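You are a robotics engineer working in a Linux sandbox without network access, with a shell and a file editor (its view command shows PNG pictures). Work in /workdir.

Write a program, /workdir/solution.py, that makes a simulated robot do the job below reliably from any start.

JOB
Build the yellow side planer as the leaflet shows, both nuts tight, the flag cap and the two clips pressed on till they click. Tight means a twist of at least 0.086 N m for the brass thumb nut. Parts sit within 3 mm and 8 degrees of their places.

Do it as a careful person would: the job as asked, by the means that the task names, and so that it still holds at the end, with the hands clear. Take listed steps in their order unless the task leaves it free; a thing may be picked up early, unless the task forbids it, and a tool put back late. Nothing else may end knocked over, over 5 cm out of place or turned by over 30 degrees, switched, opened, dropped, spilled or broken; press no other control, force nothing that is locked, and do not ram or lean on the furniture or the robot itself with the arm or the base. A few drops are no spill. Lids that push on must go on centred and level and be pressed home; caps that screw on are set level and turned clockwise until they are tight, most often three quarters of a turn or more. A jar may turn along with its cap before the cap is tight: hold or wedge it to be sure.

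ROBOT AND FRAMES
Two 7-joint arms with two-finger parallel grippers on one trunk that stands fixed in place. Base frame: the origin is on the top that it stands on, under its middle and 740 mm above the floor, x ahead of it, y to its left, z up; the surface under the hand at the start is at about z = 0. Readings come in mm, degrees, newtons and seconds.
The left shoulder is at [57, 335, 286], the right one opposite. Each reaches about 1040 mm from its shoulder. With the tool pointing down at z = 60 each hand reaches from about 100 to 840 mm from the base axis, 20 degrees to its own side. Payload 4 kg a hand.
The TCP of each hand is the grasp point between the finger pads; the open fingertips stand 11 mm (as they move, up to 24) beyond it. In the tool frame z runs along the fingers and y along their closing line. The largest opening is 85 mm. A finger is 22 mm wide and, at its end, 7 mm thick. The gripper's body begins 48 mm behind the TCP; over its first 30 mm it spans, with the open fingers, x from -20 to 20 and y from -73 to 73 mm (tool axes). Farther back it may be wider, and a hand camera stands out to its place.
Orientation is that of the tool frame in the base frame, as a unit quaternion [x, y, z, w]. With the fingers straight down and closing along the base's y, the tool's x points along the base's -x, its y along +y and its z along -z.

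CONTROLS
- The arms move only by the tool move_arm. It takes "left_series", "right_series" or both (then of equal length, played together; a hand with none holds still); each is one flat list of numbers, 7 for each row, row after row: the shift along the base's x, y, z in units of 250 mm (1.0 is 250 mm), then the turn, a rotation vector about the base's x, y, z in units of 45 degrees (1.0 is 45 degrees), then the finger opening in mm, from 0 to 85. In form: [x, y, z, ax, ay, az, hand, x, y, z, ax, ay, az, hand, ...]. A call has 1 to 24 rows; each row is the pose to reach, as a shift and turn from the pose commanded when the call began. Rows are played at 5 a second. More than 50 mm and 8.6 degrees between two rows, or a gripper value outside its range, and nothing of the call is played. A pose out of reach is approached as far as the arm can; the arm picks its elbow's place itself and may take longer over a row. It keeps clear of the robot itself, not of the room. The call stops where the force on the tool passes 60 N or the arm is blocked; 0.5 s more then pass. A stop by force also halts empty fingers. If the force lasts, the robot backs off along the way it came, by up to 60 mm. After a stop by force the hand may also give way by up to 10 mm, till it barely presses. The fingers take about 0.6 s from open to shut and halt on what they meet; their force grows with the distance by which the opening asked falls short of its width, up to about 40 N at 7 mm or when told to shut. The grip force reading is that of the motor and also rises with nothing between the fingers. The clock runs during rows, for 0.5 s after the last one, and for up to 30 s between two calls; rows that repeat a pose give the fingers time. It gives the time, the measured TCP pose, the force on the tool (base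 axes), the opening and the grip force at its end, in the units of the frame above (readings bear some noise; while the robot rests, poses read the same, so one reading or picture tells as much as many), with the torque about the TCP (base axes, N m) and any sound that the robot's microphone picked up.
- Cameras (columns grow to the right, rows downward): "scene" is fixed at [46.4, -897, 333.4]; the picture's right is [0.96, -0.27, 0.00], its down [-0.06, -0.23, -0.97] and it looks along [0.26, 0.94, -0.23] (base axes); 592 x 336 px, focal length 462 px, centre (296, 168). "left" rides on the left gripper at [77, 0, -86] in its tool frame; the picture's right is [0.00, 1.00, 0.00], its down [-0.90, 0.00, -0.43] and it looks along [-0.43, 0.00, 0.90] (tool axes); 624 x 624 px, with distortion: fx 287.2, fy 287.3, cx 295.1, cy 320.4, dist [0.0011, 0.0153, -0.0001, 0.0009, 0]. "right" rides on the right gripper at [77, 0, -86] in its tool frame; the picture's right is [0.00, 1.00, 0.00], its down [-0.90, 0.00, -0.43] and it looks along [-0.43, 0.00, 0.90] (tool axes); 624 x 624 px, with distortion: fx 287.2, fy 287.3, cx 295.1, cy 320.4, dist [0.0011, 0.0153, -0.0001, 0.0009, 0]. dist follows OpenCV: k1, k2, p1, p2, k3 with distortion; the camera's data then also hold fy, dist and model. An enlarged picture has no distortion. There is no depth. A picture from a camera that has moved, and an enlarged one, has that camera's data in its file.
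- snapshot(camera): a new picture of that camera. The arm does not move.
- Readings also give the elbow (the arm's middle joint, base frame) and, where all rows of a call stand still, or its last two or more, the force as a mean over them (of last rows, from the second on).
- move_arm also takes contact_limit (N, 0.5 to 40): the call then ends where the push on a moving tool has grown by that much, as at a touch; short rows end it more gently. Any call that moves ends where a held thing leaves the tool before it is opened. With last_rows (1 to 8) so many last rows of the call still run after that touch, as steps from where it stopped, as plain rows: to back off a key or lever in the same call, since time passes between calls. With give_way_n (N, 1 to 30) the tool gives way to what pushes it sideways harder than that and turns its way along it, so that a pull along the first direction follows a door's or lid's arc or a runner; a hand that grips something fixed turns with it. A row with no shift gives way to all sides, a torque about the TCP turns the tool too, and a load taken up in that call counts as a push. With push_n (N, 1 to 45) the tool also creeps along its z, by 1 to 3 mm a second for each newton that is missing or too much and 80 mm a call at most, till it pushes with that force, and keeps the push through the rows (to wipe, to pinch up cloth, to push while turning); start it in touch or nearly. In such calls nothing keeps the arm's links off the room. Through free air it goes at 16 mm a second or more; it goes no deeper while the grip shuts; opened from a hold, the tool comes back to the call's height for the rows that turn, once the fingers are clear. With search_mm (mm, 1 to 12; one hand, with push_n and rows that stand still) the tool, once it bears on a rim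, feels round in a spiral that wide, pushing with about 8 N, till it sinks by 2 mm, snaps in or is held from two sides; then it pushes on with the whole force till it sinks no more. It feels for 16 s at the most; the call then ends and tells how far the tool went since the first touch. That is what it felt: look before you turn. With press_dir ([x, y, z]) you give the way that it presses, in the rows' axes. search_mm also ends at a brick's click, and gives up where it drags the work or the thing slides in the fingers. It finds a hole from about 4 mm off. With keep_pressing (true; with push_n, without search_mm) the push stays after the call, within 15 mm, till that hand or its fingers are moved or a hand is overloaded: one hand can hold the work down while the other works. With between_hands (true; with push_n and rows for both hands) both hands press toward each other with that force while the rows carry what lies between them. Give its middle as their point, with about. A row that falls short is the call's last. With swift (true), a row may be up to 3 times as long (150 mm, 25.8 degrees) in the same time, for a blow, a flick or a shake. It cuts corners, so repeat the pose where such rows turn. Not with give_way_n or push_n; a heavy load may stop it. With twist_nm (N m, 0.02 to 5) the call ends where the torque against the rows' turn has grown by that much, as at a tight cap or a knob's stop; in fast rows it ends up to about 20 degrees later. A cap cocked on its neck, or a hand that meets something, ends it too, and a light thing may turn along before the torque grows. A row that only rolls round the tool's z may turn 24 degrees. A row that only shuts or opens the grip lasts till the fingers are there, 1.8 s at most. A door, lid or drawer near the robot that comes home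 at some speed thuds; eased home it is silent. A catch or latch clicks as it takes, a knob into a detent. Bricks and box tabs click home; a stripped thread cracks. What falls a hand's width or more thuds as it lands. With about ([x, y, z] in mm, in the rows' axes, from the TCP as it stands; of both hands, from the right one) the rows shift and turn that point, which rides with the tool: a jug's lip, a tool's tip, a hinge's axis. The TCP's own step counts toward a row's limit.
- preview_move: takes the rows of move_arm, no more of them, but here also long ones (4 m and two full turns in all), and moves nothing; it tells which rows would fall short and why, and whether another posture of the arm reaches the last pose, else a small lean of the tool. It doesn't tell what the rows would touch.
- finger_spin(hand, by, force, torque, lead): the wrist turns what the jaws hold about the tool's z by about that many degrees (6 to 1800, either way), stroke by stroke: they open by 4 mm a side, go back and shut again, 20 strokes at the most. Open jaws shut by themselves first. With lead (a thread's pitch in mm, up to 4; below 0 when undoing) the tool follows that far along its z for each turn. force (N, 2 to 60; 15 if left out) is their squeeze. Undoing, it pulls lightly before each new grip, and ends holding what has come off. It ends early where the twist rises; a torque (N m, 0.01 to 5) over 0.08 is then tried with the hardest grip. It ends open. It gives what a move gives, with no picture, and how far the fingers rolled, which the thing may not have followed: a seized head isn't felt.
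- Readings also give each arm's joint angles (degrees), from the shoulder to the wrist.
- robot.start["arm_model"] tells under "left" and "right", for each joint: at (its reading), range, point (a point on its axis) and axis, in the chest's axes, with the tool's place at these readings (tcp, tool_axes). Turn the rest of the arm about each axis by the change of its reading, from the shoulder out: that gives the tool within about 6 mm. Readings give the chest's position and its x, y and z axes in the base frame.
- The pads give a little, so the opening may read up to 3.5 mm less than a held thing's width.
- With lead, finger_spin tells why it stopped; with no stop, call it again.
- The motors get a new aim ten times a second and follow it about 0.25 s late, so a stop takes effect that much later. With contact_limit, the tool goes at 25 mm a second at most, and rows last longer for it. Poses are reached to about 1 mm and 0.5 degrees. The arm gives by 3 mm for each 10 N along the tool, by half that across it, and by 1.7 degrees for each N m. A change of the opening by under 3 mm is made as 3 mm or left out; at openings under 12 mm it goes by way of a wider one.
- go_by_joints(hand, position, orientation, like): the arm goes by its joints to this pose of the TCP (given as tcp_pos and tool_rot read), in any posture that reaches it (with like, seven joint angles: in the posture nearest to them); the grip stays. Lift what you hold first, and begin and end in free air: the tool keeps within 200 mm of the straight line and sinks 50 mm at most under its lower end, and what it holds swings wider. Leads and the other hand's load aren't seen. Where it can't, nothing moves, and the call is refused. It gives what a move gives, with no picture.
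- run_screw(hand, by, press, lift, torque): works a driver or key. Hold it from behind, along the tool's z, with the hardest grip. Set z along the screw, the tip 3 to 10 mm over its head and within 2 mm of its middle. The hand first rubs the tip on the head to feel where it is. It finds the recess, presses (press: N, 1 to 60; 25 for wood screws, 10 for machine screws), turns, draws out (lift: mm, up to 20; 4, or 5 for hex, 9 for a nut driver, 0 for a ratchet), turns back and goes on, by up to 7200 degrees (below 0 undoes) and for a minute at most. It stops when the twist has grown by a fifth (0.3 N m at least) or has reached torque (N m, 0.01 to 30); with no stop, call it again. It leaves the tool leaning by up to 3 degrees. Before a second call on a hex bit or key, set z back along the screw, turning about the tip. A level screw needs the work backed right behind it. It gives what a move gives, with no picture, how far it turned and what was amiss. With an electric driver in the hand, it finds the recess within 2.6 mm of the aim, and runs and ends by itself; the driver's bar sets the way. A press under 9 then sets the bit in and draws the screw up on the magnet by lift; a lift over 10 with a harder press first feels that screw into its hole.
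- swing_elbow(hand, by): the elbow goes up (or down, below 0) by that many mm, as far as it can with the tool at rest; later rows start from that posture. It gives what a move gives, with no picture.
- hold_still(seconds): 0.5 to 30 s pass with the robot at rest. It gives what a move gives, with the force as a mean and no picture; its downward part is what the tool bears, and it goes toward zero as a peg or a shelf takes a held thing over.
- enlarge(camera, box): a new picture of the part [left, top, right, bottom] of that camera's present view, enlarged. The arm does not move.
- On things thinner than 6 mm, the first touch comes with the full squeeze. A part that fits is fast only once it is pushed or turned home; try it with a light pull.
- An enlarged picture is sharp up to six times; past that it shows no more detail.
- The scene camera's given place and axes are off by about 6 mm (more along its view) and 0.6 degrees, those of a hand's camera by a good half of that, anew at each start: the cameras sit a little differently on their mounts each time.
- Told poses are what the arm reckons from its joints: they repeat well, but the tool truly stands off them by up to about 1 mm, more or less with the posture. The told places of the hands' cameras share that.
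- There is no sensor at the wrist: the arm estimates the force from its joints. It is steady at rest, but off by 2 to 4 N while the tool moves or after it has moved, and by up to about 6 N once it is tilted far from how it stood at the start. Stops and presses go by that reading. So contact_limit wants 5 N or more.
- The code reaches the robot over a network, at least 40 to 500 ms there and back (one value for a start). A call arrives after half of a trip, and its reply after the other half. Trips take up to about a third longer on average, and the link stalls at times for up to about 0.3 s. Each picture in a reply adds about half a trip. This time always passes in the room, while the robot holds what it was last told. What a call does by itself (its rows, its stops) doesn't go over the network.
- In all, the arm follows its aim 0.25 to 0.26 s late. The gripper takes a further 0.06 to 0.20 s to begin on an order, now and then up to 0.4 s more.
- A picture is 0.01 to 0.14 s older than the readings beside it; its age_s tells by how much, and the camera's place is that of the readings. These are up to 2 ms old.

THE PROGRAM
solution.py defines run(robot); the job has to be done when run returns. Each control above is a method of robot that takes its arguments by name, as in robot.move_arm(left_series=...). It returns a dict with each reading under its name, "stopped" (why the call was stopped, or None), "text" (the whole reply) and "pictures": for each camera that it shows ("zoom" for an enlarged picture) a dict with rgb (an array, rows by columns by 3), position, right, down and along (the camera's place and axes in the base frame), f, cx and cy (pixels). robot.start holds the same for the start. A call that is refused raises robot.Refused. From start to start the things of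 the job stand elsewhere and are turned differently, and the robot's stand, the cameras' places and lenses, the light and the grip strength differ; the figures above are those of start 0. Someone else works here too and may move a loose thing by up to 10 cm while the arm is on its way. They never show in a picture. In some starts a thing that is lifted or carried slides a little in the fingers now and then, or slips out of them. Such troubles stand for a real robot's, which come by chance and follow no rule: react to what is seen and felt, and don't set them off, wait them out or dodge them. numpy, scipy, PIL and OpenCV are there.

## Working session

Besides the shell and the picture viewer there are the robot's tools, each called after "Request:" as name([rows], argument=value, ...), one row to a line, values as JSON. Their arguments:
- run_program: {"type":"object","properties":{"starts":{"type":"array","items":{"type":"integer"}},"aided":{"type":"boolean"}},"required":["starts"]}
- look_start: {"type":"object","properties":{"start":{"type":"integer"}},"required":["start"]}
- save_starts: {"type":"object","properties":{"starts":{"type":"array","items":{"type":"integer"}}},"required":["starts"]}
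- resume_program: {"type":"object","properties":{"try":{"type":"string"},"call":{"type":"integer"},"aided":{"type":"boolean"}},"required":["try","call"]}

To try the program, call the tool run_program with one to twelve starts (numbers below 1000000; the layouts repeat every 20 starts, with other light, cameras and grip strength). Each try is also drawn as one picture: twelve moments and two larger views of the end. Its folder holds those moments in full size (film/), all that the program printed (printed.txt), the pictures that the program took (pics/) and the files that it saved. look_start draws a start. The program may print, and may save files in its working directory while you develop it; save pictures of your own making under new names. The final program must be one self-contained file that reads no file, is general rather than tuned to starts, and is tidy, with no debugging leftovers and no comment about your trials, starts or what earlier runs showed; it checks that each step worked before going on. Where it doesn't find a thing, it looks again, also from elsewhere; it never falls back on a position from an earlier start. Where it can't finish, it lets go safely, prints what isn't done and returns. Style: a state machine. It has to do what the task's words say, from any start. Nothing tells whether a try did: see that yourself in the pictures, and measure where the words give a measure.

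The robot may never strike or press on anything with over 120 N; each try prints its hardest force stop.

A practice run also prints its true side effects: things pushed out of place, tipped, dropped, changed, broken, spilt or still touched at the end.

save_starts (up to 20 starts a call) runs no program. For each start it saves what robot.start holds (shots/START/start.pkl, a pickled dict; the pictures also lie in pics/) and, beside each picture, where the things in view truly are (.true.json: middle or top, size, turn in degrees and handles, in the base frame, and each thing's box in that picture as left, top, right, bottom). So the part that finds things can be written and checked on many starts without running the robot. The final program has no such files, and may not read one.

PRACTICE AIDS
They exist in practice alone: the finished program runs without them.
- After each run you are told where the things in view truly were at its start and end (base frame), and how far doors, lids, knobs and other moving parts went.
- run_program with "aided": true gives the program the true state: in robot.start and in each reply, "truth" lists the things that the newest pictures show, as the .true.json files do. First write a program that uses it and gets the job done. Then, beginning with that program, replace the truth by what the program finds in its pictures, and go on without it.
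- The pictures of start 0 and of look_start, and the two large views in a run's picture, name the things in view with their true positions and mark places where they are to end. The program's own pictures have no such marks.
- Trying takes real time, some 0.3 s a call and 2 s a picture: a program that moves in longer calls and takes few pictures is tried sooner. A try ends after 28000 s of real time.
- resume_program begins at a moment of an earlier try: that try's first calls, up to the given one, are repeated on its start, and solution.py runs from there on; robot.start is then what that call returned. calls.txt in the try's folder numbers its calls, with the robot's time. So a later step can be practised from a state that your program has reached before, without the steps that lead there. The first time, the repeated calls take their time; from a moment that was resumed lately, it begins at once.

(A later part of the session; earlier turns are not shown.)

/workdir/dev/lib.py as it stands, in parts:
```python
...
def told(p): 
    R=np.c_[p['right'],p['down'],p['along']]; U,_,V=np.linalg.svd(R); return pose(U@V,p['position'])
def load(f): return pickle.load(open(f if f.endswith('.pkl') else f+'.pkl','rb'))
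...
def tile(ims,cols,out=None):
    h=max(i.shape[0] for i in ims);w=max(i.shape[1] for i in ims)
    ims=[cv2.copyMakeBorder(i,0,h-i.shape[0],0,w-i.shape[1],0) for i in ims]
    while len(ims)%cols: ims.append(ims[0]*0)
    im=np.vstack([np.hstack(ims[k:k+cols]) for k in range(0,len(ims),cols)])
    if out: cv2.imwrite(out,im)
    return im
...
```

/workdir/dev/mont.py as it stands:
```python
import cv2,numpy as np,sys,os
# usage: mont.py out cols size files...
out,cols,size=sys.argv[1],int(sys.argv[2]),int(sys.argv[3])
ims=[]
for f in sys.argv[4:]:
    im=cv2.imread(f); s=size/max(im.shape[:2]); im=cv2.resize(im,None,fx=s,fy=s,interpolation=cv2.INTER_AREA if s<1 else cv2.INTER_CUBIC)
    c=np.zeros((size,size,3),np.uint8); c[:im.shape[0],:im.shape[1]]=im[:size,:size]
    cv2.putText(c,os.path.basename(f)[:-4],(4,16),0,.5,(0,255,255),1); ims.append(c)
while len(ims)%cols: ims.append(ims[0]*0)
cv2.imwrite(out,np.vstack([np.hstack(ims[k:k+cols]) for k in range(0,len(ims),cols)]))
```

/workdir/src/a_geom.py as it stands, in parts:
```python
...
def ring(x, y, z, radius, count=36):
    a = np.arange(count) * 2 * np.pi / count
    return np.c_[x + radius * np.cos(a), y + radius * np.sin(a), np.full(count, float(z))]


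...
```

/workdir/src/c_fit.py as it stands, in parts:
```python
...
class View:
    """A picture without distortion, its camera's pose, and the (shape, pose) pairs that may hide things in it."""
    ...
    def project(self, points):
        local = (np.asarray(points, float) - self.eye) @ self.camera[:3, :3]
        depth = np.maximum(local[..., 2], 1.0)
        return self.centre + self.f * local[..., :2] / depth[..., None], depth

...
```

View /workdir/v/m.png

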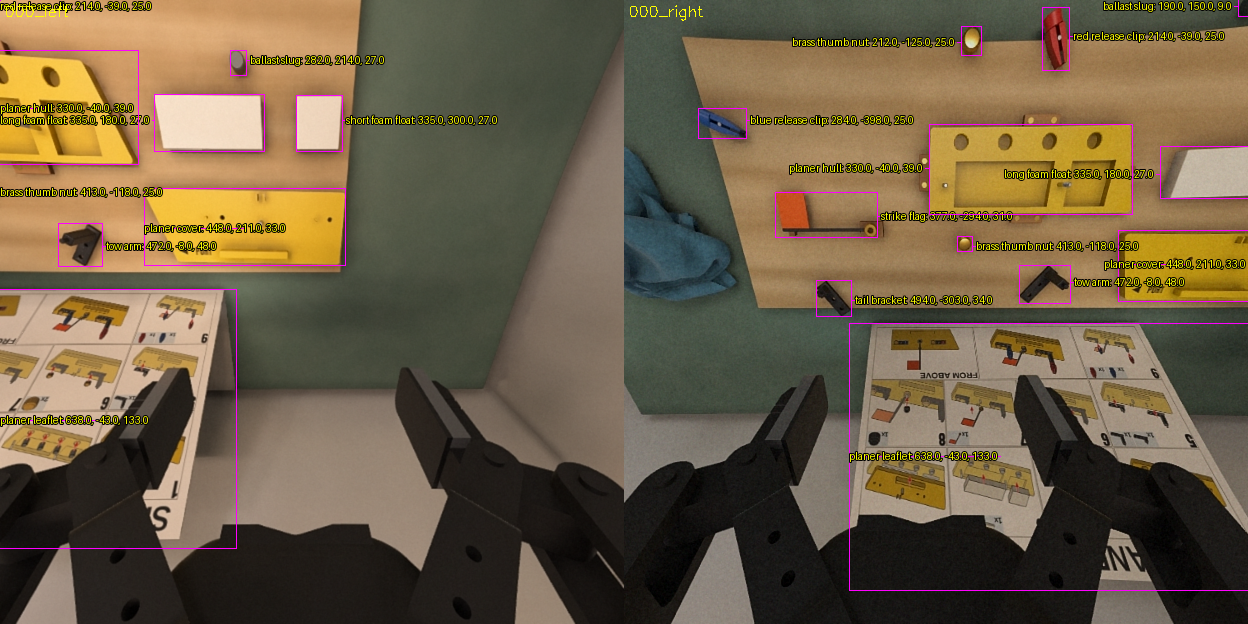

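```bash
cd /workdir && cat > dev/truth.py <<'E'
import json,glob,numpy as np
def truth(n):
    out={}
    for f in sorted(glob.glob(f'/workdir/shots/{n}/pics/*.true.json')):
        for t in json.load(open(f))['things']: out[(t['name'],tuple(t['centre']))]=t
    return list(out.values())
if __name__=='__main__':
    short={'ballast slug':'slug','short foam float':'fS','long foam float':'fL','planer cover':'cov','tow arm':'tow','tail bracket':'tail','strike flag':'flag','red release clip':'red','blue release clip':'blue','brass thumb nut':'nut','flag cap':'cap','planer hull':'hull','planer leaflet':'leaf'}
    for n in range(20):
        T=truth(n); print(n,' '.join(f"{short.get(t['name'],t['name'])}({t['centre'][0]:.0f},{t['centre'][1]:.0f},{t['foot_top_z'][0]:.0f},y{t['yaw']:.0f}{',T%d'%t['tilt'] if t['tilt'] else ''})" for t in T))
E
python3 dev/truth.py; cat dev/m_parts2.py dev/m_parts3.py | head -120
```

```text
0 slug(190,150,0,y-174) slug(196,221,0,y10) slug(282,214,18,y62) fS(335,300,18,y-90) fL(335,180,18,y-90) cov(448,211,18,y89) tow(472,-8,18,y-37) tail(494,-303,18,y35) flag(377,-294,26,y-180) red(214,-39,17,y115,T90) blue(284,-398,17,y159,T91) nut(413,-118,18,y-86) nut(212,-125,18,y117) cap(152,-14,0,y167) hull(330,-40,18,y-90) leaf(638,-43,0,y-90)
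1 slug(319,222,18,y-146) slug(382,238,18,y179) slug(272,219,18,y-54) slug(387,270,18,y113) fS(335,350,18,y-90) fL(167,275,0,y-108) cov(455,255,18,y-90) tow(465,-63,18,y58) tail(509,-350,18,y93) flag(376,-244,26,y-180) red(198,-248,-1,y-97,T125) blue(167,-292,-1,y-87,T91) nut(415,44,18,y72) nut(195,-57,0,y-10) cap(200,-132,0,y-107) leaf(627,0,0,y-89)
2 slug(316,235,18,y55) slug(135,206,0,y-176) slug(121,242,0,y23) slug(117,209,0,y3) fS(129,122,0,y-163) fL(286,148,18,y113) cov(405,155,18,y-90) tow(446,-279,18,y-91) tail(450,-396,18,y-37) flag(327,-344,26,y-180) red(134,-161,-1,y-106,T91) blue(176,-424,17,y-132,T91) nut(374,-200,18,y14) nut(112,-255,0,y137) cap(179,-239,18,y109) leaf(575,-90,0,y-90)
3 slug(336,299,18,y-156) slug(125,147,0,y52) slug(204,254,18,y26) slug(167,241,18,y103) fS(285,300,18,y-90) fL(285,180,18,y-90) cov(405,205,18,y-90) tow(436,-162,18,y-98) tail(441,-310,18,y43) flag(326,-294,26,y-180) red(149,-71,-1,y-95,T126) blue(221,-340,17,y-23,T91) nut(397,-144,18,y-143) nut(204,-145,18,y1) cap(277,-267,18,y136) leaf(574,-44,0,y-90)
4 slug(168,150,0,y-2) slug(273,238,18,y59) slug(152,217,0,y-84) fS(335,300,18,y-90) fL(335,180,18,y-90) cov(455,205,18,y-90) tow(321,-199,18,y-4) tail(315,-346,18,y-60) flag(377,-294,26,y-180) red(178,-275,-1,y137,T91) blue(193,-380,-2,y-117,T116) nut(400,11,18,y-171) nut(224,-164,18,y-176) cap(245,-196,18,y-54) leaf(638,-84,0,y-90) hull(330,-40,18,y-90)
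5 slug(384,283,18,y97) slug(180,300,0,y-161) slug(355,204,18,y-2) slug(242,319,18,y128) fS(151,186,0,y10) fL(258,198,18,y-179) cov(455,255,18,y-90) tow(479,-161,18,y-73) tail(494,-246,18,y-165) flag(377,-244,26,y-180) red(237,-49,17,y-130,T91) blue(150,-337,-1,y162,T91) nut(448,-18,18,y57) nut(183,-94,0,y-51) cap(201,-247,0,y-35) hull(330,10,18,y-90)
6 slug(380,139,18,y95) slug(177,100,0,y-95) slug(237,138,18,y-166) slug(316,236,18,y-167) fS(171,163,0,y51) fL(335,130,18,y-90) cov(455,155,18,y-90) tow(452,-104,18,y-13) tail(441,-397,18,y62) flag(377,-344,26,y-180) red(193,-249,-1,y-117,T92) blue(291,-399,17,y73,T91) nut(470,-241,18,y72) nut(177,-200,0,y90) cap(151,-316,0,y-149) leaf(625,-90,0,y-90)
7 slug(291,239,18,y-79) slug(340,195,18,y29) slug(218,271,18,y-70) slug(166,181,0,y-9) fS(172,343,0,y-144) fL(333,335,18,y103) cov(455,255,18,y-90) tow(425,-44,18,y56) tail(499,-284,18,y-17) flag(376,-244,26,y-180) red(168,-31,-1,y112,T91) blue(288,-330,17,y-81,T91) nut(492,-129,18,y-7) nut(173,87,0,y119) cap(214,-10,18,y-63) leaf(636,-7,0,y-90)
8 slug(277,286,18,y-90) slug(173,262,0,y-23) slug(152,202,0,y142) slug(223,281,18,y178) fS(335,300,18,y-90) fL(335,180,18,y-90) cov(455,205,18,y-90) tow(414,-159,18,y98) tail(298,-414,18,y129) flag(377,-294,26,y-180) red(251,-254,17,y-35,T91) blue(160,-380,-1,y131,T92) nut(325,-220,18,y-90) nut(173,-204,0,y-178) cap(236,22,18,y-148) leaf(637,-63,0,y-91)
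9 slug(188,233,0,y-23) slug(319,186,18,y-43) fS(335,350,18,y-90) fL(335,259,18,y-172) cov(455,255,18,y-90) tow(489,-211,18,y-94) tail(445,-328,18,y-146) flag(377,-244,26,y-180) red(173,-1,-1,y19,T91) blue(221,-319,17,y-115,T92) nut(398,19,18,y-5) nut(166,-141,0,y169) cap(183,86,0,y111) hull(330,10,18,y-90) planer project board(360,10,0,y-90) leaf(634,-5,0,y-91)
10 slug(193,242,0,y179) slug(201,349,0,y-37) slug(236,338,18,y-180) slug(201,286,0,y171) fS(306,331,18,y9) fL(321,233,18,y-90) cov(450,287,18,y84) tow(487,41,18,y88) tail(309,-314,18,y81) flag(376,-244,26,y-180) red(259,-56,17,y140,T91) blue(199,-363,-1,y-102,T92) nut(443,-76,18,y-27) nut(261,-93,18,y-96) cap(182,-262,0,y73) hull(330,10,18,y-90)
11 slug(198,252,0,y57) slug(388,284,18,y21) slug(174,313,0,y39) slug(263,285,18,y69) fS(318,342,18,y-173) fL(335,230,18,y-90) cov(455,255,18,y-90) tow(461,-181,18,y26) tail(504,-315,18,y39) flag(376,-244,26,y-180) red(240,-72,17,y90,T91) blue(186,-329,-1,y-139,T91) nut(459,103,18,y156) nut(173,-197,0,y65) cap(220,-226,18,y-122) leaf(630,4,0,y-89)
12 slug(331,290,18,y162) slug(166,219,18,y-123) slug(144,291,0,y24) slug(165,184,18,y173) fS(104,212,0,y-16) fL(285,180,18,y-90) cov(405,205,18,y-90) tow(407,-176,18,y43) tail(486,-406,0,y1,T22) flag(326,-294,26,y-180) red(216,-253,17,y-10,T91) blue(142,-378,-1,y150,T91) nut(351,51,18,y-148) nut(104,-171,0,y-139) cap(138,-215,0,y50) leaf(586,-60,0,y-90)
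13 slug(387,203,18,y172) slug(153,143,0,y-141) slug(188,189,0,y-147) slug(259,229,18,y150) fS(235,294,18,y88) fL(333,140,18,y-3) cov(455,205,18,y-90) tow(479,-44,18,y-116) tail(463,-307,18,y141) flag(377,-294,26,y-180) red(171,-245,-1,y-64,T91) blue(185,-378,-1,y162,T91) nut(478,-118,18,y-56) nut(158,-188,0,y75) cap(235,-4,18,y174) leaf(624,-70,0,y-90)
14 slug(192,292,0,y140) slug(201,190,0,y79) slug(164,233,0,y23) fS(223,243,18,y86) fL(318,178,18,y93) cov(455,205,18,y-90) tow(416,19,18,y99) tail(345,-382,18,y-177) flag(376,-294,26,y-180) red(187,-208,-1,y-108,T92) blue(184,-371,-1,y96,T91) nut(404,-107,18,y91) nut(231,-307,18,y-27) leaf(628,-53,0,y-90) hull(330,-40,18,y-90) planer project board(360,-40,0,y-90)
15 slug(176,277,-3,y89,T90) slug(389,199,18,y11) slug(182,345,0,y175) slug(336,189,18,y-43) fS(269,341,18,y178) fL(164,202,0,y-180,T10) cov(455,255,18,y-90) tow(414,-148,18,y166) tail(493,-359,18,y-13) flag(377,-244,26,y-180) red(316,-238,17,y-62,T91) blue(269,-303,17,y23,T91) nut(491,-87,18,y-112) nut(259,-17,18,y-84) cap(177,-78,-3,y-85,T90) leaf(629,43,0,y-90)
from lib import *
A='runs/003_start0/';B='runs/004_start0/'
ims=[]
def go(name,make,par,free,fs,T,sig=[2,2,.3,.3,.3,5],show=2):
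    V=[view0(f,h) for f,h in fs]
    r=fit_shape(make(par),T,V,sig,2.5)
    print('==',name,r.pose[:3,3],round(r.support,2))
    Ts=[fit_shape(make(par),r.pose,[v],[.3,.3,.1,.05,.05,.2],1).pose for v in V]
    par,Ts=bundle(make,par,V,Ts,free,[.25,.25,.1,.1,.1,.2],iters=10,spread0=1.0)
    for v,T in list(zip(V,Ts))[-show:]: ims.append(draw(v,[(make(par),T)],.8,.5))
    return par
def brk(p):
    return Shape([box((-p['w'],p['w']),(p['y0'],p['y1']),(0,p['t']),p['r']),box((-p['pw'],p['pw']),(p['pc']-p['pl'],p['pc']+p['pl']),(1,p['h']),p['r2']),
      lathe([(p['pr'],p['h']-1),(p['pr'],p['top']-p['ch']),(p['pr']-p['ch'],p['top'])],0,p['pc'])],[round_mark(0,0,p['t'],p['h1']),round_mark(0,p['hy'],p['t'],p['h2'])])

par=dict(w=9,y0=-10,y1=47,t=4.5,r=.8,pw=6,pl=6,pc=38,h=48.5,r2=1.2,pr=3,top=57.5,ch=1.2,h1=3,h2=2.6,hy=20)
go('tow',brk,par,['t','r','h','r2','top','h1','h2'],[(A+'tow_top','right'),(A+'tow_obl','right'),(B+'tow_side','right'),(B+'tow_side2','right')],shift(472,-8,18)@turn(EZ,53)@shift(0,-18.5,0),show=1)
par.update(y1=45,pc=36,h=20.5,top=29.5,hy=18)
go('tail',brk,par,['t','r','h','r2','top','h1','h2'],[(A+'tail_top','right'),(A+'tail_obl','right'),(B+'tail_side','right')],shift(494,-303,18)@turn(EZ,125)@shift(0,-17.5,0),show=1)
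def flag(p):
    return Shape([lathe([(p['r'],0),(p['r'],p['h']-.7),(p['r']-.7,p['h'])]),box((5,p['L']),(-p['w'],p['w']),(p['s0'],p['s1']),.7),box((p['f0'],p['L']),(-p['fw'],0),(p['z0'],p['z1']),.3)],[round_mark(0,0,p['h'],p['b'])])
par=dict(r=7,h=8,L=115,w=2,s0=2,s1=6,f0=81,fw=46,z0=3,z1=5,b=3.9)
fs=[(A+'flagA_top','right'),(A+'flagA_obl','right'),(A+'flagB_top','right'),(A+'flagB_obl','right'),(B+'flag_side','right')]
best=max((fit_shape(flag(par),shift(395,-239,26)@turn(EZ,-90)@turn(EY,a)@turn(EX,b),[view0(*f) for f in fs],[3,3,1,3,3,2],2) for a in(0,1,2) for b in(-3,0,3)),key=lambda r:r.support)
print(step_between(shift(395,-239,26)@turn(EZ,-90),best.pose),best.support)
go('flag',flag,par,list(par),fs,best.pose,[3,3,1,1,1,1],show=3)
out=[(-45,-125,0),(-45,95,0),(45,125,0),(45,-125,0)]
def cover(p):
    return Shape([lathe([(3,0),(3,10)],8,-20,outlined=False)],[mark(out,trim=6),round_mark(p['hx'],p['h0'],0,p['hr']),round_mark(p['hx'],p['h1'],0,p['hr']),round_mark(p['px'],p['py'],p['pz'],p['pr']),mark([(p['tx0'],p['ty0'],0),(p['tx1'],p['ty0'],0),((p['tx0']+p['tx1'])/2,p['ty1'],0)],spacing=1,trim=.5)])
par=dict(hx=13,h0=-108,h1=30,hr=3,px=8,py=-20,pz=18,pr=2.3,tx0=-34.5,tx1=-24,ty0=81,ty1=91.5)
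fs=[(B+f,'left') for f in 'covA_top covA_obl covB_top covB_obl covC_top covC_obl cov_obl2 cov_obl3 cov_all'.split()]
T=max((fit_shape(cover(par),shift(448+d,211,30)@turn(EZ,a),[view0(*f) for f in fs],[3,3,1,.3,.3,2],3) for a in(178,179,180) for d in(-2,0,2)),key=lambda r:r.support).pose
print(step_between(shift(448,211,30)@turn(EZ,179),T))
go('cover',cover,par,list(par),fs,T,show=0)
tile(ims,5,'v/a.png')
v=view0(B+'cov_obl3','left');v2=view0(B+'cov_obl2','left');v3=view0(B+'covB_top','left');v4=view0(B+'covB_obl','left')
tile([rectv(v,T,EY,-EZ,(-32,-8),(-14,4),16,O=(41,0,0),grid=1,lab=2),rectv(v,T,EY,-EZ,(-32,-8),(-20,2),16,O=(8,0,0),grid=1,lab=2),rectv(v,T,EY,-EZ,(15,40),(-16,4),16,O=(-28,0,0),grid=1,lab=2),
 rectv(v2,T,EX,-EZ,(-44,-20),(-16,4),16,O=(0,35,0),grid=1,lab=2),rectv(v2,T,EX,-EZ,(26,48),(-14,4),16,O=(0,-23,0),grid=1,lab=2),rectv(v3,T,EY,EX,(-32,-8),(28,46),16,O=(0,0,9),grid=1,lab=2),
 rectv(view0(B+'covC_obl','left'),T,EY,-EZ,(-102,-80),(-10,4),16,O=(13,0,0),grid=1,lab=2),rectv(view0(B+'stud_side','right'),shift(330,-40,30),EY,-EZ,(-120,-96),(-32,2),12,O=(13,0,0),grid=1,lab=2),
 rectv(view0(A+'cap_obl','right'),shift(152,-14,0),EX,-EZ,(-12,12),(-24,12),11,grid=1,lab=2,gamma=.4),rectv(view0(B+'covC_top','left'),T,EY,EX,(-70,-45),(-44,-22),16,O=(0,0,12),grid=1,lab=2)],5,'v/b.png')
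from lib import *
A='runs/003_start0/';B='runs/004_start0/'
ims=[]
def go(name,make,par,free,fs,T,sig=[2,2,.3,.3,.3,5],show=2):
    V=[view0(f,h) for f,h in fs]
    r=fit_shape(make(par),T,V,sig,2.5)
    print('==',name,r.pose[:3,3],round(r.support,2))
    Ts=[fit_shape(make(par),r.pose,[v],[.3,.3,.1,.05,.05,.2],1).pose for v in V]
    par,Ts=bundle(make,par,V,Ts,free,[.25,.25,.1,.1,.1,.2],iters=10,spread0=1.0)
    for v,T in list(zip(V,Ts))[-show:]: ims.append(draw(v,[(make(par),T)],.8,.5))
    return par
def brk(p):
    return Shape([box((-p['w'],p['w']),(p['y0'],p['y1']),(0,p['t']),p['r']),box((-p['pw'],p['pw']),(p['pc']-p['pl'],p['pc']+p['pl']),(1,p['h']),p['r2']),
      lathe([(p['pr'],p['h']-1),(p['pr'],p['top']-p['ch']),(p['pr']-p['ch'],p['top'])],0,p['pc'])],[round_mark(0,0,p['t'],p['h1']),round_mark(0,p['hy'],p['t'],p['h2'])])

def flag(p):
    return Shape([lathe([(p['r'],0),(p['r'],p['h']-.7),(p['r']-.7,p['h'])]),box((5,p['L']),(-p['w'],p['w']),(p['s0'],p['s1']),.7),box((p['f0'],p['L']),(-p['fw'],0),(p['z0'],p['z1']),.3)],[round_mark(0,0,p['h'],p['b'])])
fs=[(A+'flagA_top','right'),(A+'flagA_obl','right'),(A+'flagB_top','right'),(A+'flagB_obl','right'),(B+'flag_side','right')]
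V=[view0(*f) for f in fs]
for ds in(-3,-2,-1,0):
  par=dict(r=7.3,h=8,L=115.5,w=2,s0=2+ds,s1=6+ds,f0=81,fw=45,z0=3+ds,z1=5+ds,b=3.9)
  best=max((fit_shape(flag(par),shift(395,-240,25.7)@turn(EZ,-90)@turn(EY,a),V,[3,3,.3,1,3,2],1) for a in(0,1,2,3)),key=lambda r:r.support)
  print(ds,step_between(shift(395,-240,26)@turn(EZ,-90),best.pose),best.support)
  go('flag',flag,par,list(par),fs,best.pose,[3,3,.3,1,1,1],show=0)
ims.clear()
out=[(-45,-125,0),(-45,95,0),(45,125,0),(45,-125,0)]
def prof(v,T,x,ys):
    z=np.arange(-18,3,.1);P=np.array([[(x,y,zz) for zz in z] for y in ys]);u=v.project(apply(T,P))[0];pr=sample(v.smooth,u).mean(0);g=np.linalg.norm(np.gradient(pr,axis=0),axis=1)
    return [(round(z[i],1),round(g[i],1)) for i in range(1,len(z)-1) if g[i]>g[i-1] and g[i]>g[i+1] and g[i]>.5]
print('hull',prof(view0(A+'hullA_obl','right'),shift(330,-40,30),-45,np.arange(-110,-70)),prof(view0(A+'hullC_obl','right'),shift(330,-40,30),-45,np.arange(50,85)))
print('pocket',prof(view0(A+'hullB_obl','right'),shift(330,-40,30),38,np.arange(-30,0)))
T=nudged(shift(448,211,30)@turn(EZ,179),np.array([0.53,-0.73,-1.39,0.05,-0.22,-0.07]))
for f,ys in(('covA_obl',np.arange(70,100)),('covC_obl',np.arange(-100,-70)),('covB_obl',np.arange(0,30))): print('cover',prof(view0(B+f,'left'),T,45,ys))Traceback (most recent call last):
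  File "/workdir/dev/truth.py", line 10, in <module>
    T=truth(n); print(n,' '.join(f"{short.get(t['name'],t['name'])}({t['centre'][0]:.0f},{t['centre'][1]:.0f},{t['foot_top_z'][0]:.0f},y{t['yaw']:.0f}{',T%d'%t['tilt'] if t['tilt'] else ''})" for t in T))
                        ~~~~~~~~^^^^^^^^^^^^^^^^^^^^^^^^^^^^^^^^^^^^^^^^^^^^^^^^^^^^^^^^^^^^^^^^^^^^^^^^^^^^^^^^^^^^^^^^^^^^^^^^^^^^^^^^^^^^^^^^^^^^^^^^^^^^^^^^^^^^^^^^^^^^^^^^^^^^^^^^^^^^^^^^^^^^^^^^^^^
  File "/workdir/dev/truth.py", line 10, in <genexpr>
    T=truth(n); print(n,' '.join(f"{short.get(t['name'],t['name'])}({t['centre'][0]:.0f},{t['centre'][1]:.0f},{t['foot_top_z'][0]:.0f},y{t['yaw']:.0f}{',T%d'%t['tilt'] if t['tilt'] else ''})" for t in T))
                                                                                                               ~^^^^^^^^^^^^^^
KeyError: 'foot_top_z'
```

```bash
cd /workdir && python3 - <<'E'
import sys;sys.path.insert(0,'dev')
from truth import *
for n in range(16,20):
    print(n,' '.join(f"{t['name'][:9]}({t['centre'][0]:.0f},{t['centre'][1]:.0f},{t.get('foot_top_z',[-9])[0]:.0f},y{t.get('yaw',0):.0f}{',T%d'%t['tilt'] if t.get('tilt') else ''})" if 'foot_top_z' in t else str(t) for t in truth(n)))
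import pickle
s=pickle.load(open('shots/0/start.pkl','rb'));print(s.keys());print(s['arm_model']['left']);print(s['arm_model']['right'])
E
python3 dev/mont.py v/m.png 3 592 shots/{0,1,2,3,4,5,6,7,8,9,10,11}/pics/000_scene.png
```

```text
16 ballast s(168,35,18,y159) ballast s(334,193,18,y-134) ballast s(111,60,0,y175) short foa(137,126,-1,y175,T25) long foam(249,178,18,y124) planer co(405,105,18,y-90) tow arm(434,-148,18,y25) tail brac(305,-518,18,y-17) strike fl(327,-394,26,y-180) blue rele(233,-517,17,y-123,T90) brass thu(393,-85,18,y159) brass thu(252,-396,18,y19) planer le(577,-128,0,y-89) planer pr(310,-140,0,y-90) planer hu(280,-140,18,y-90) {'name': 'blue fishing t-shirt', 'centre': [355.0, -659.0, 35.0], 'corners': [[255.0, -631.0, 6.0], [292.0, -761.0, 7.0], [440.0, -697.0, 10.0], [423.0, -550.0, 4.0]], 'top_z': 128.0, 'own_corners': [[360.0, -578.0, 2.0], [378.0, -654.0, 1.0], [257.0, -675.0, 1.0], [428.0, -598.0, 3.0]], 'lies_open': 0.17, 'neck': [303.0, -751.0, 2.0], 'box': [543, 225, 592, 314]}
17 ballast s(177,205,18,y-142) ballast s(152,287,0,y-176) ballast s(250,300,18,y169) ballast s(213,247,18,y-13) short foa(122,142,0,y-113) long foam(279,212,18,y81) planer co(405,205,18,y-90) tow arm(386,-53,18,y-19) tail brac(445,-286,18,y-84) strike fl(327,-294,26,y-180) red relea(128,-269,-1,y40,T91) blue rele(223,-353,17,y-139,T91) brass thu(442,10,18,y22) brass thu(251,-197,18,y85) planer le(575,-40,0,y-90) planer pr(310,-40,0,y-90)
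18 ballast s(150,180,0,y-1) ballast s(217,239,18,y-15) ballast s(283,218,18,y75) ballast s(228,196,18,y76) short foa(335,300,18,y-90) long foam(335,180,18,y-90) planer co(455,205,18,y-90) tow arm(462,-231,18,y76) tail brac(388,-409,18,y-12) strike fl(376,-294,26,y-180) red relea(254,-143,17,y85,T91) blue rele(235,-326,17,y-45,T91) brass thu(426,-114,18,y113) brass thu(273,-190,18,y-21) flag cap(200,-131,0,y-98) planer le(630,-59,0,y-88)
19 ballast s(265,272,18,y165) ballast s(385,152,18,y-79) ballast s(212,236,18,y-95) ballast s(150,172,0,y117) short foa(342,294,18,y-128) long foam(335,180,18,y-90) planer co(455,205,18,y-90) tow arm(456,-219,18,y156) tail brac(467,-351,18,y54) strike fl(376,-294,26,y-180) red relea(218,-307,17,y-29,T91) blue rele(223,-386,17,y46,T91) brass thu(398,35,18,y-92) brass thu(184,-133,0,y137) flag cap(157,-201,0,y-60) planer le(628,-52,0,y-89)
dict_keys(['stopped', 'text', 'time', 'left_tcp_pos', 'left_tool_rot', 'left_ft_force', 'left_moment', 'left_grip_width', 'left_finger_force', 'left_joint angles', 'left_elbow', 'right_tcp_pos', 'right_tool_rot', 'right_ft_force', 'right_moment', 'right_grip_width', 'right_finger_force', 'right_joint angles', 'right_elbow', 'chest position', 'chest axes', 'pictures', 'arm_model'])
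{'at': [-30.69, 23.25, -57.8, 83.54, 19.75, 84.02, 153.18], 'range': [[-175.0, 175.0], [-126.0, 126.0], [-175.0, 175.0], [2.0, 145.0], [-175.0, 175.0], [-117.0, 117.0], [-175.0, 175.0]], 'point': [[60.0, 330.0, -128.3], [57.3, 334.6, 0.0], [125.4, 382.5, 193.3], [194.3, 419.4, 388.8], [376.4, 319.7, 368.9], [470.1, 271.7, 357.7], [470.0, 272.0, 190.2]], 'axis': [[0.0, 0.0, -1.0], [-0.5104, 0.8599, 0.0], [0.3394, 0.2015, 0.9188], [0.3966, 0.8551, -0.334], [0.8857, -0.4521, -0.1057], [0.4548, 0.8906, 0.0021], [-0.0004, 0.0025, -1.0]], 'slides': [False, False, False, False, False, False, False], 'tcp': [469.9, 272.3, 48.2], 'tool_axes': [[-1.0, 0.0041, 0.0004], [0.0042, 1.0, 0.0025], [-0.0004, 0.0025, -1.0]]}
{'at': [-11.7, 17.12, -45.99, 88.76, 12.44, 79.23, 144.68], 'range': [[-175.0, 175.0], [-126.0, 126.0], [-175.0, 175.0], [2.0, 145.0], [-175.0, 175.0], [-117.0, 117.0], [-175.0, 175.0]], 'point': [[60.0, -330.0, -128.3], [58.9, -335.3, 0.0], [118.3, -354.1, 201.1], [175.5, -361.4, 403.5], [339.3, -237.7, 366.5], [424.2, -177.4, 347.1], [424.5, -176.9, 179.6]], 'axis': [[0.0, 0.0, 1.0], [0.2027, 0.9792, 0.0], [-0.2883, 0.0597, -0.9557], [-0.5323, 0.8197, 0.2117], [-0.8021, -0.5683, 0.1838], [-0.5781, 0.816, 0.0], [-0.0025, -0.0018, 1.0]], 'slides': [False, False, False, False, False, False, False], 'tcp': [424.8, -176.7, 37.6], 'tool_axes': [[-1.0, 0.0, -0.0025], [0.0, 1.0, 0.0018], [0.0025, 0.0018, -1.0]]}
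```

View /workdir/v/m.png

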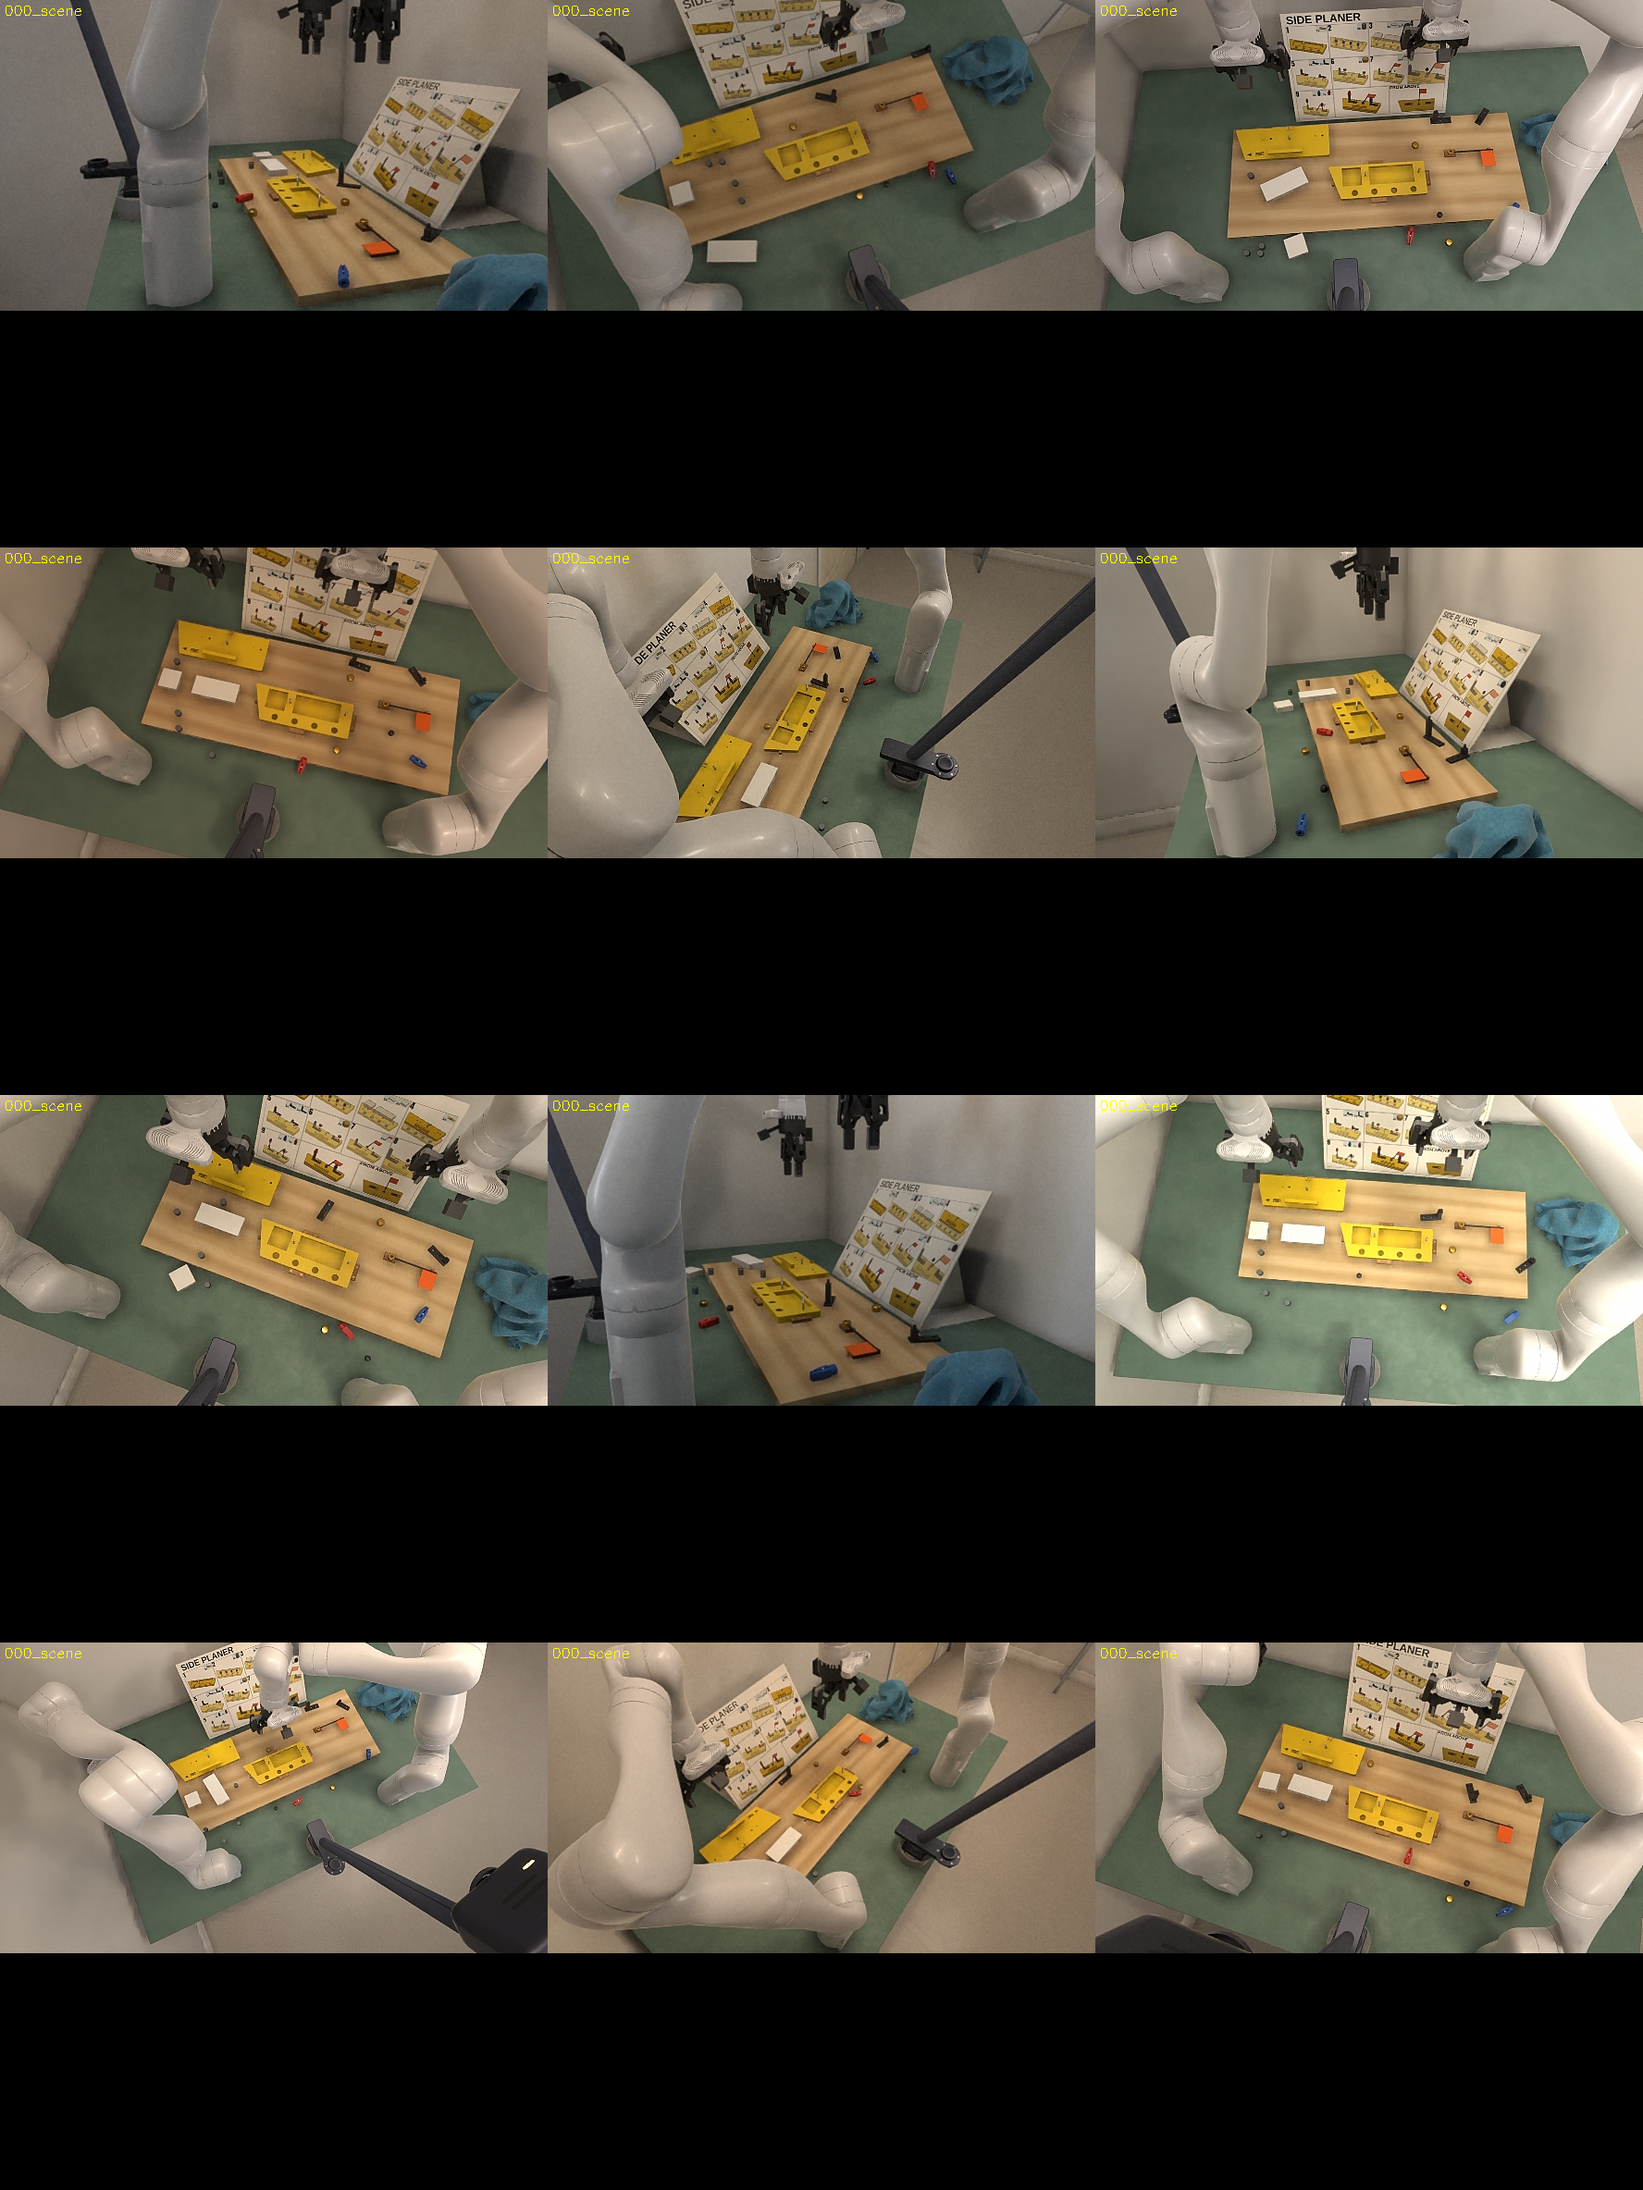

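```bash
cd /workdir && cat > dev/m_room.py <<'E'
from lib import *
ims=[]
for n in (0,2,4,10,1,8):
    s=pickle.load(open(f'shots/{n}/start.pkl','rb'));p=s['pictures']['scene'];v=View(p,told(p))
    im=cv2.resize(p['rgb'][...,::-1],None,fx=1.5,fy=1.5)
    def line(a,b,c):
        P=np.linspace(a,b,30);u,d=v.project(P)
        for x,dd in zip(u,d):
            if dd>50: cv2.circle(im,tuple(int(t*1.5) for t in x),1,c,-1)
    for z,r in((0,50),(50,50)):
        R=ring(0,0,z,r);u=v.project(R)[0]
        for x in u: cv2.circle(im,tuple(int(t*1.5) for t in x),1,(0,0,255),-1)
    for y in(-330,330):
      for z in(0,150,286):
        R=ring(60,y,z,46);u=v.project(R)[0]
        for x in u: cv2.circle(im,tuple(int(t*1.5) for t in x),1,(0,0,255),-1)
    line((40,0,110),(-100,0,110),(255,0,0));line((-20,0,110),(-220,0,700),(255,255,0))
    for x in(700,750,800,850): line((x,-800,0),(x,700,0),(0,255,255))
    for y in(600,650,700,750): line((0,y,0),(800,y,0),(255,0,255))
    ims.append(im)
tile(ims,2,'v/a.png')
E
python3 dev/m_room.py
```

```text
(no output)
```

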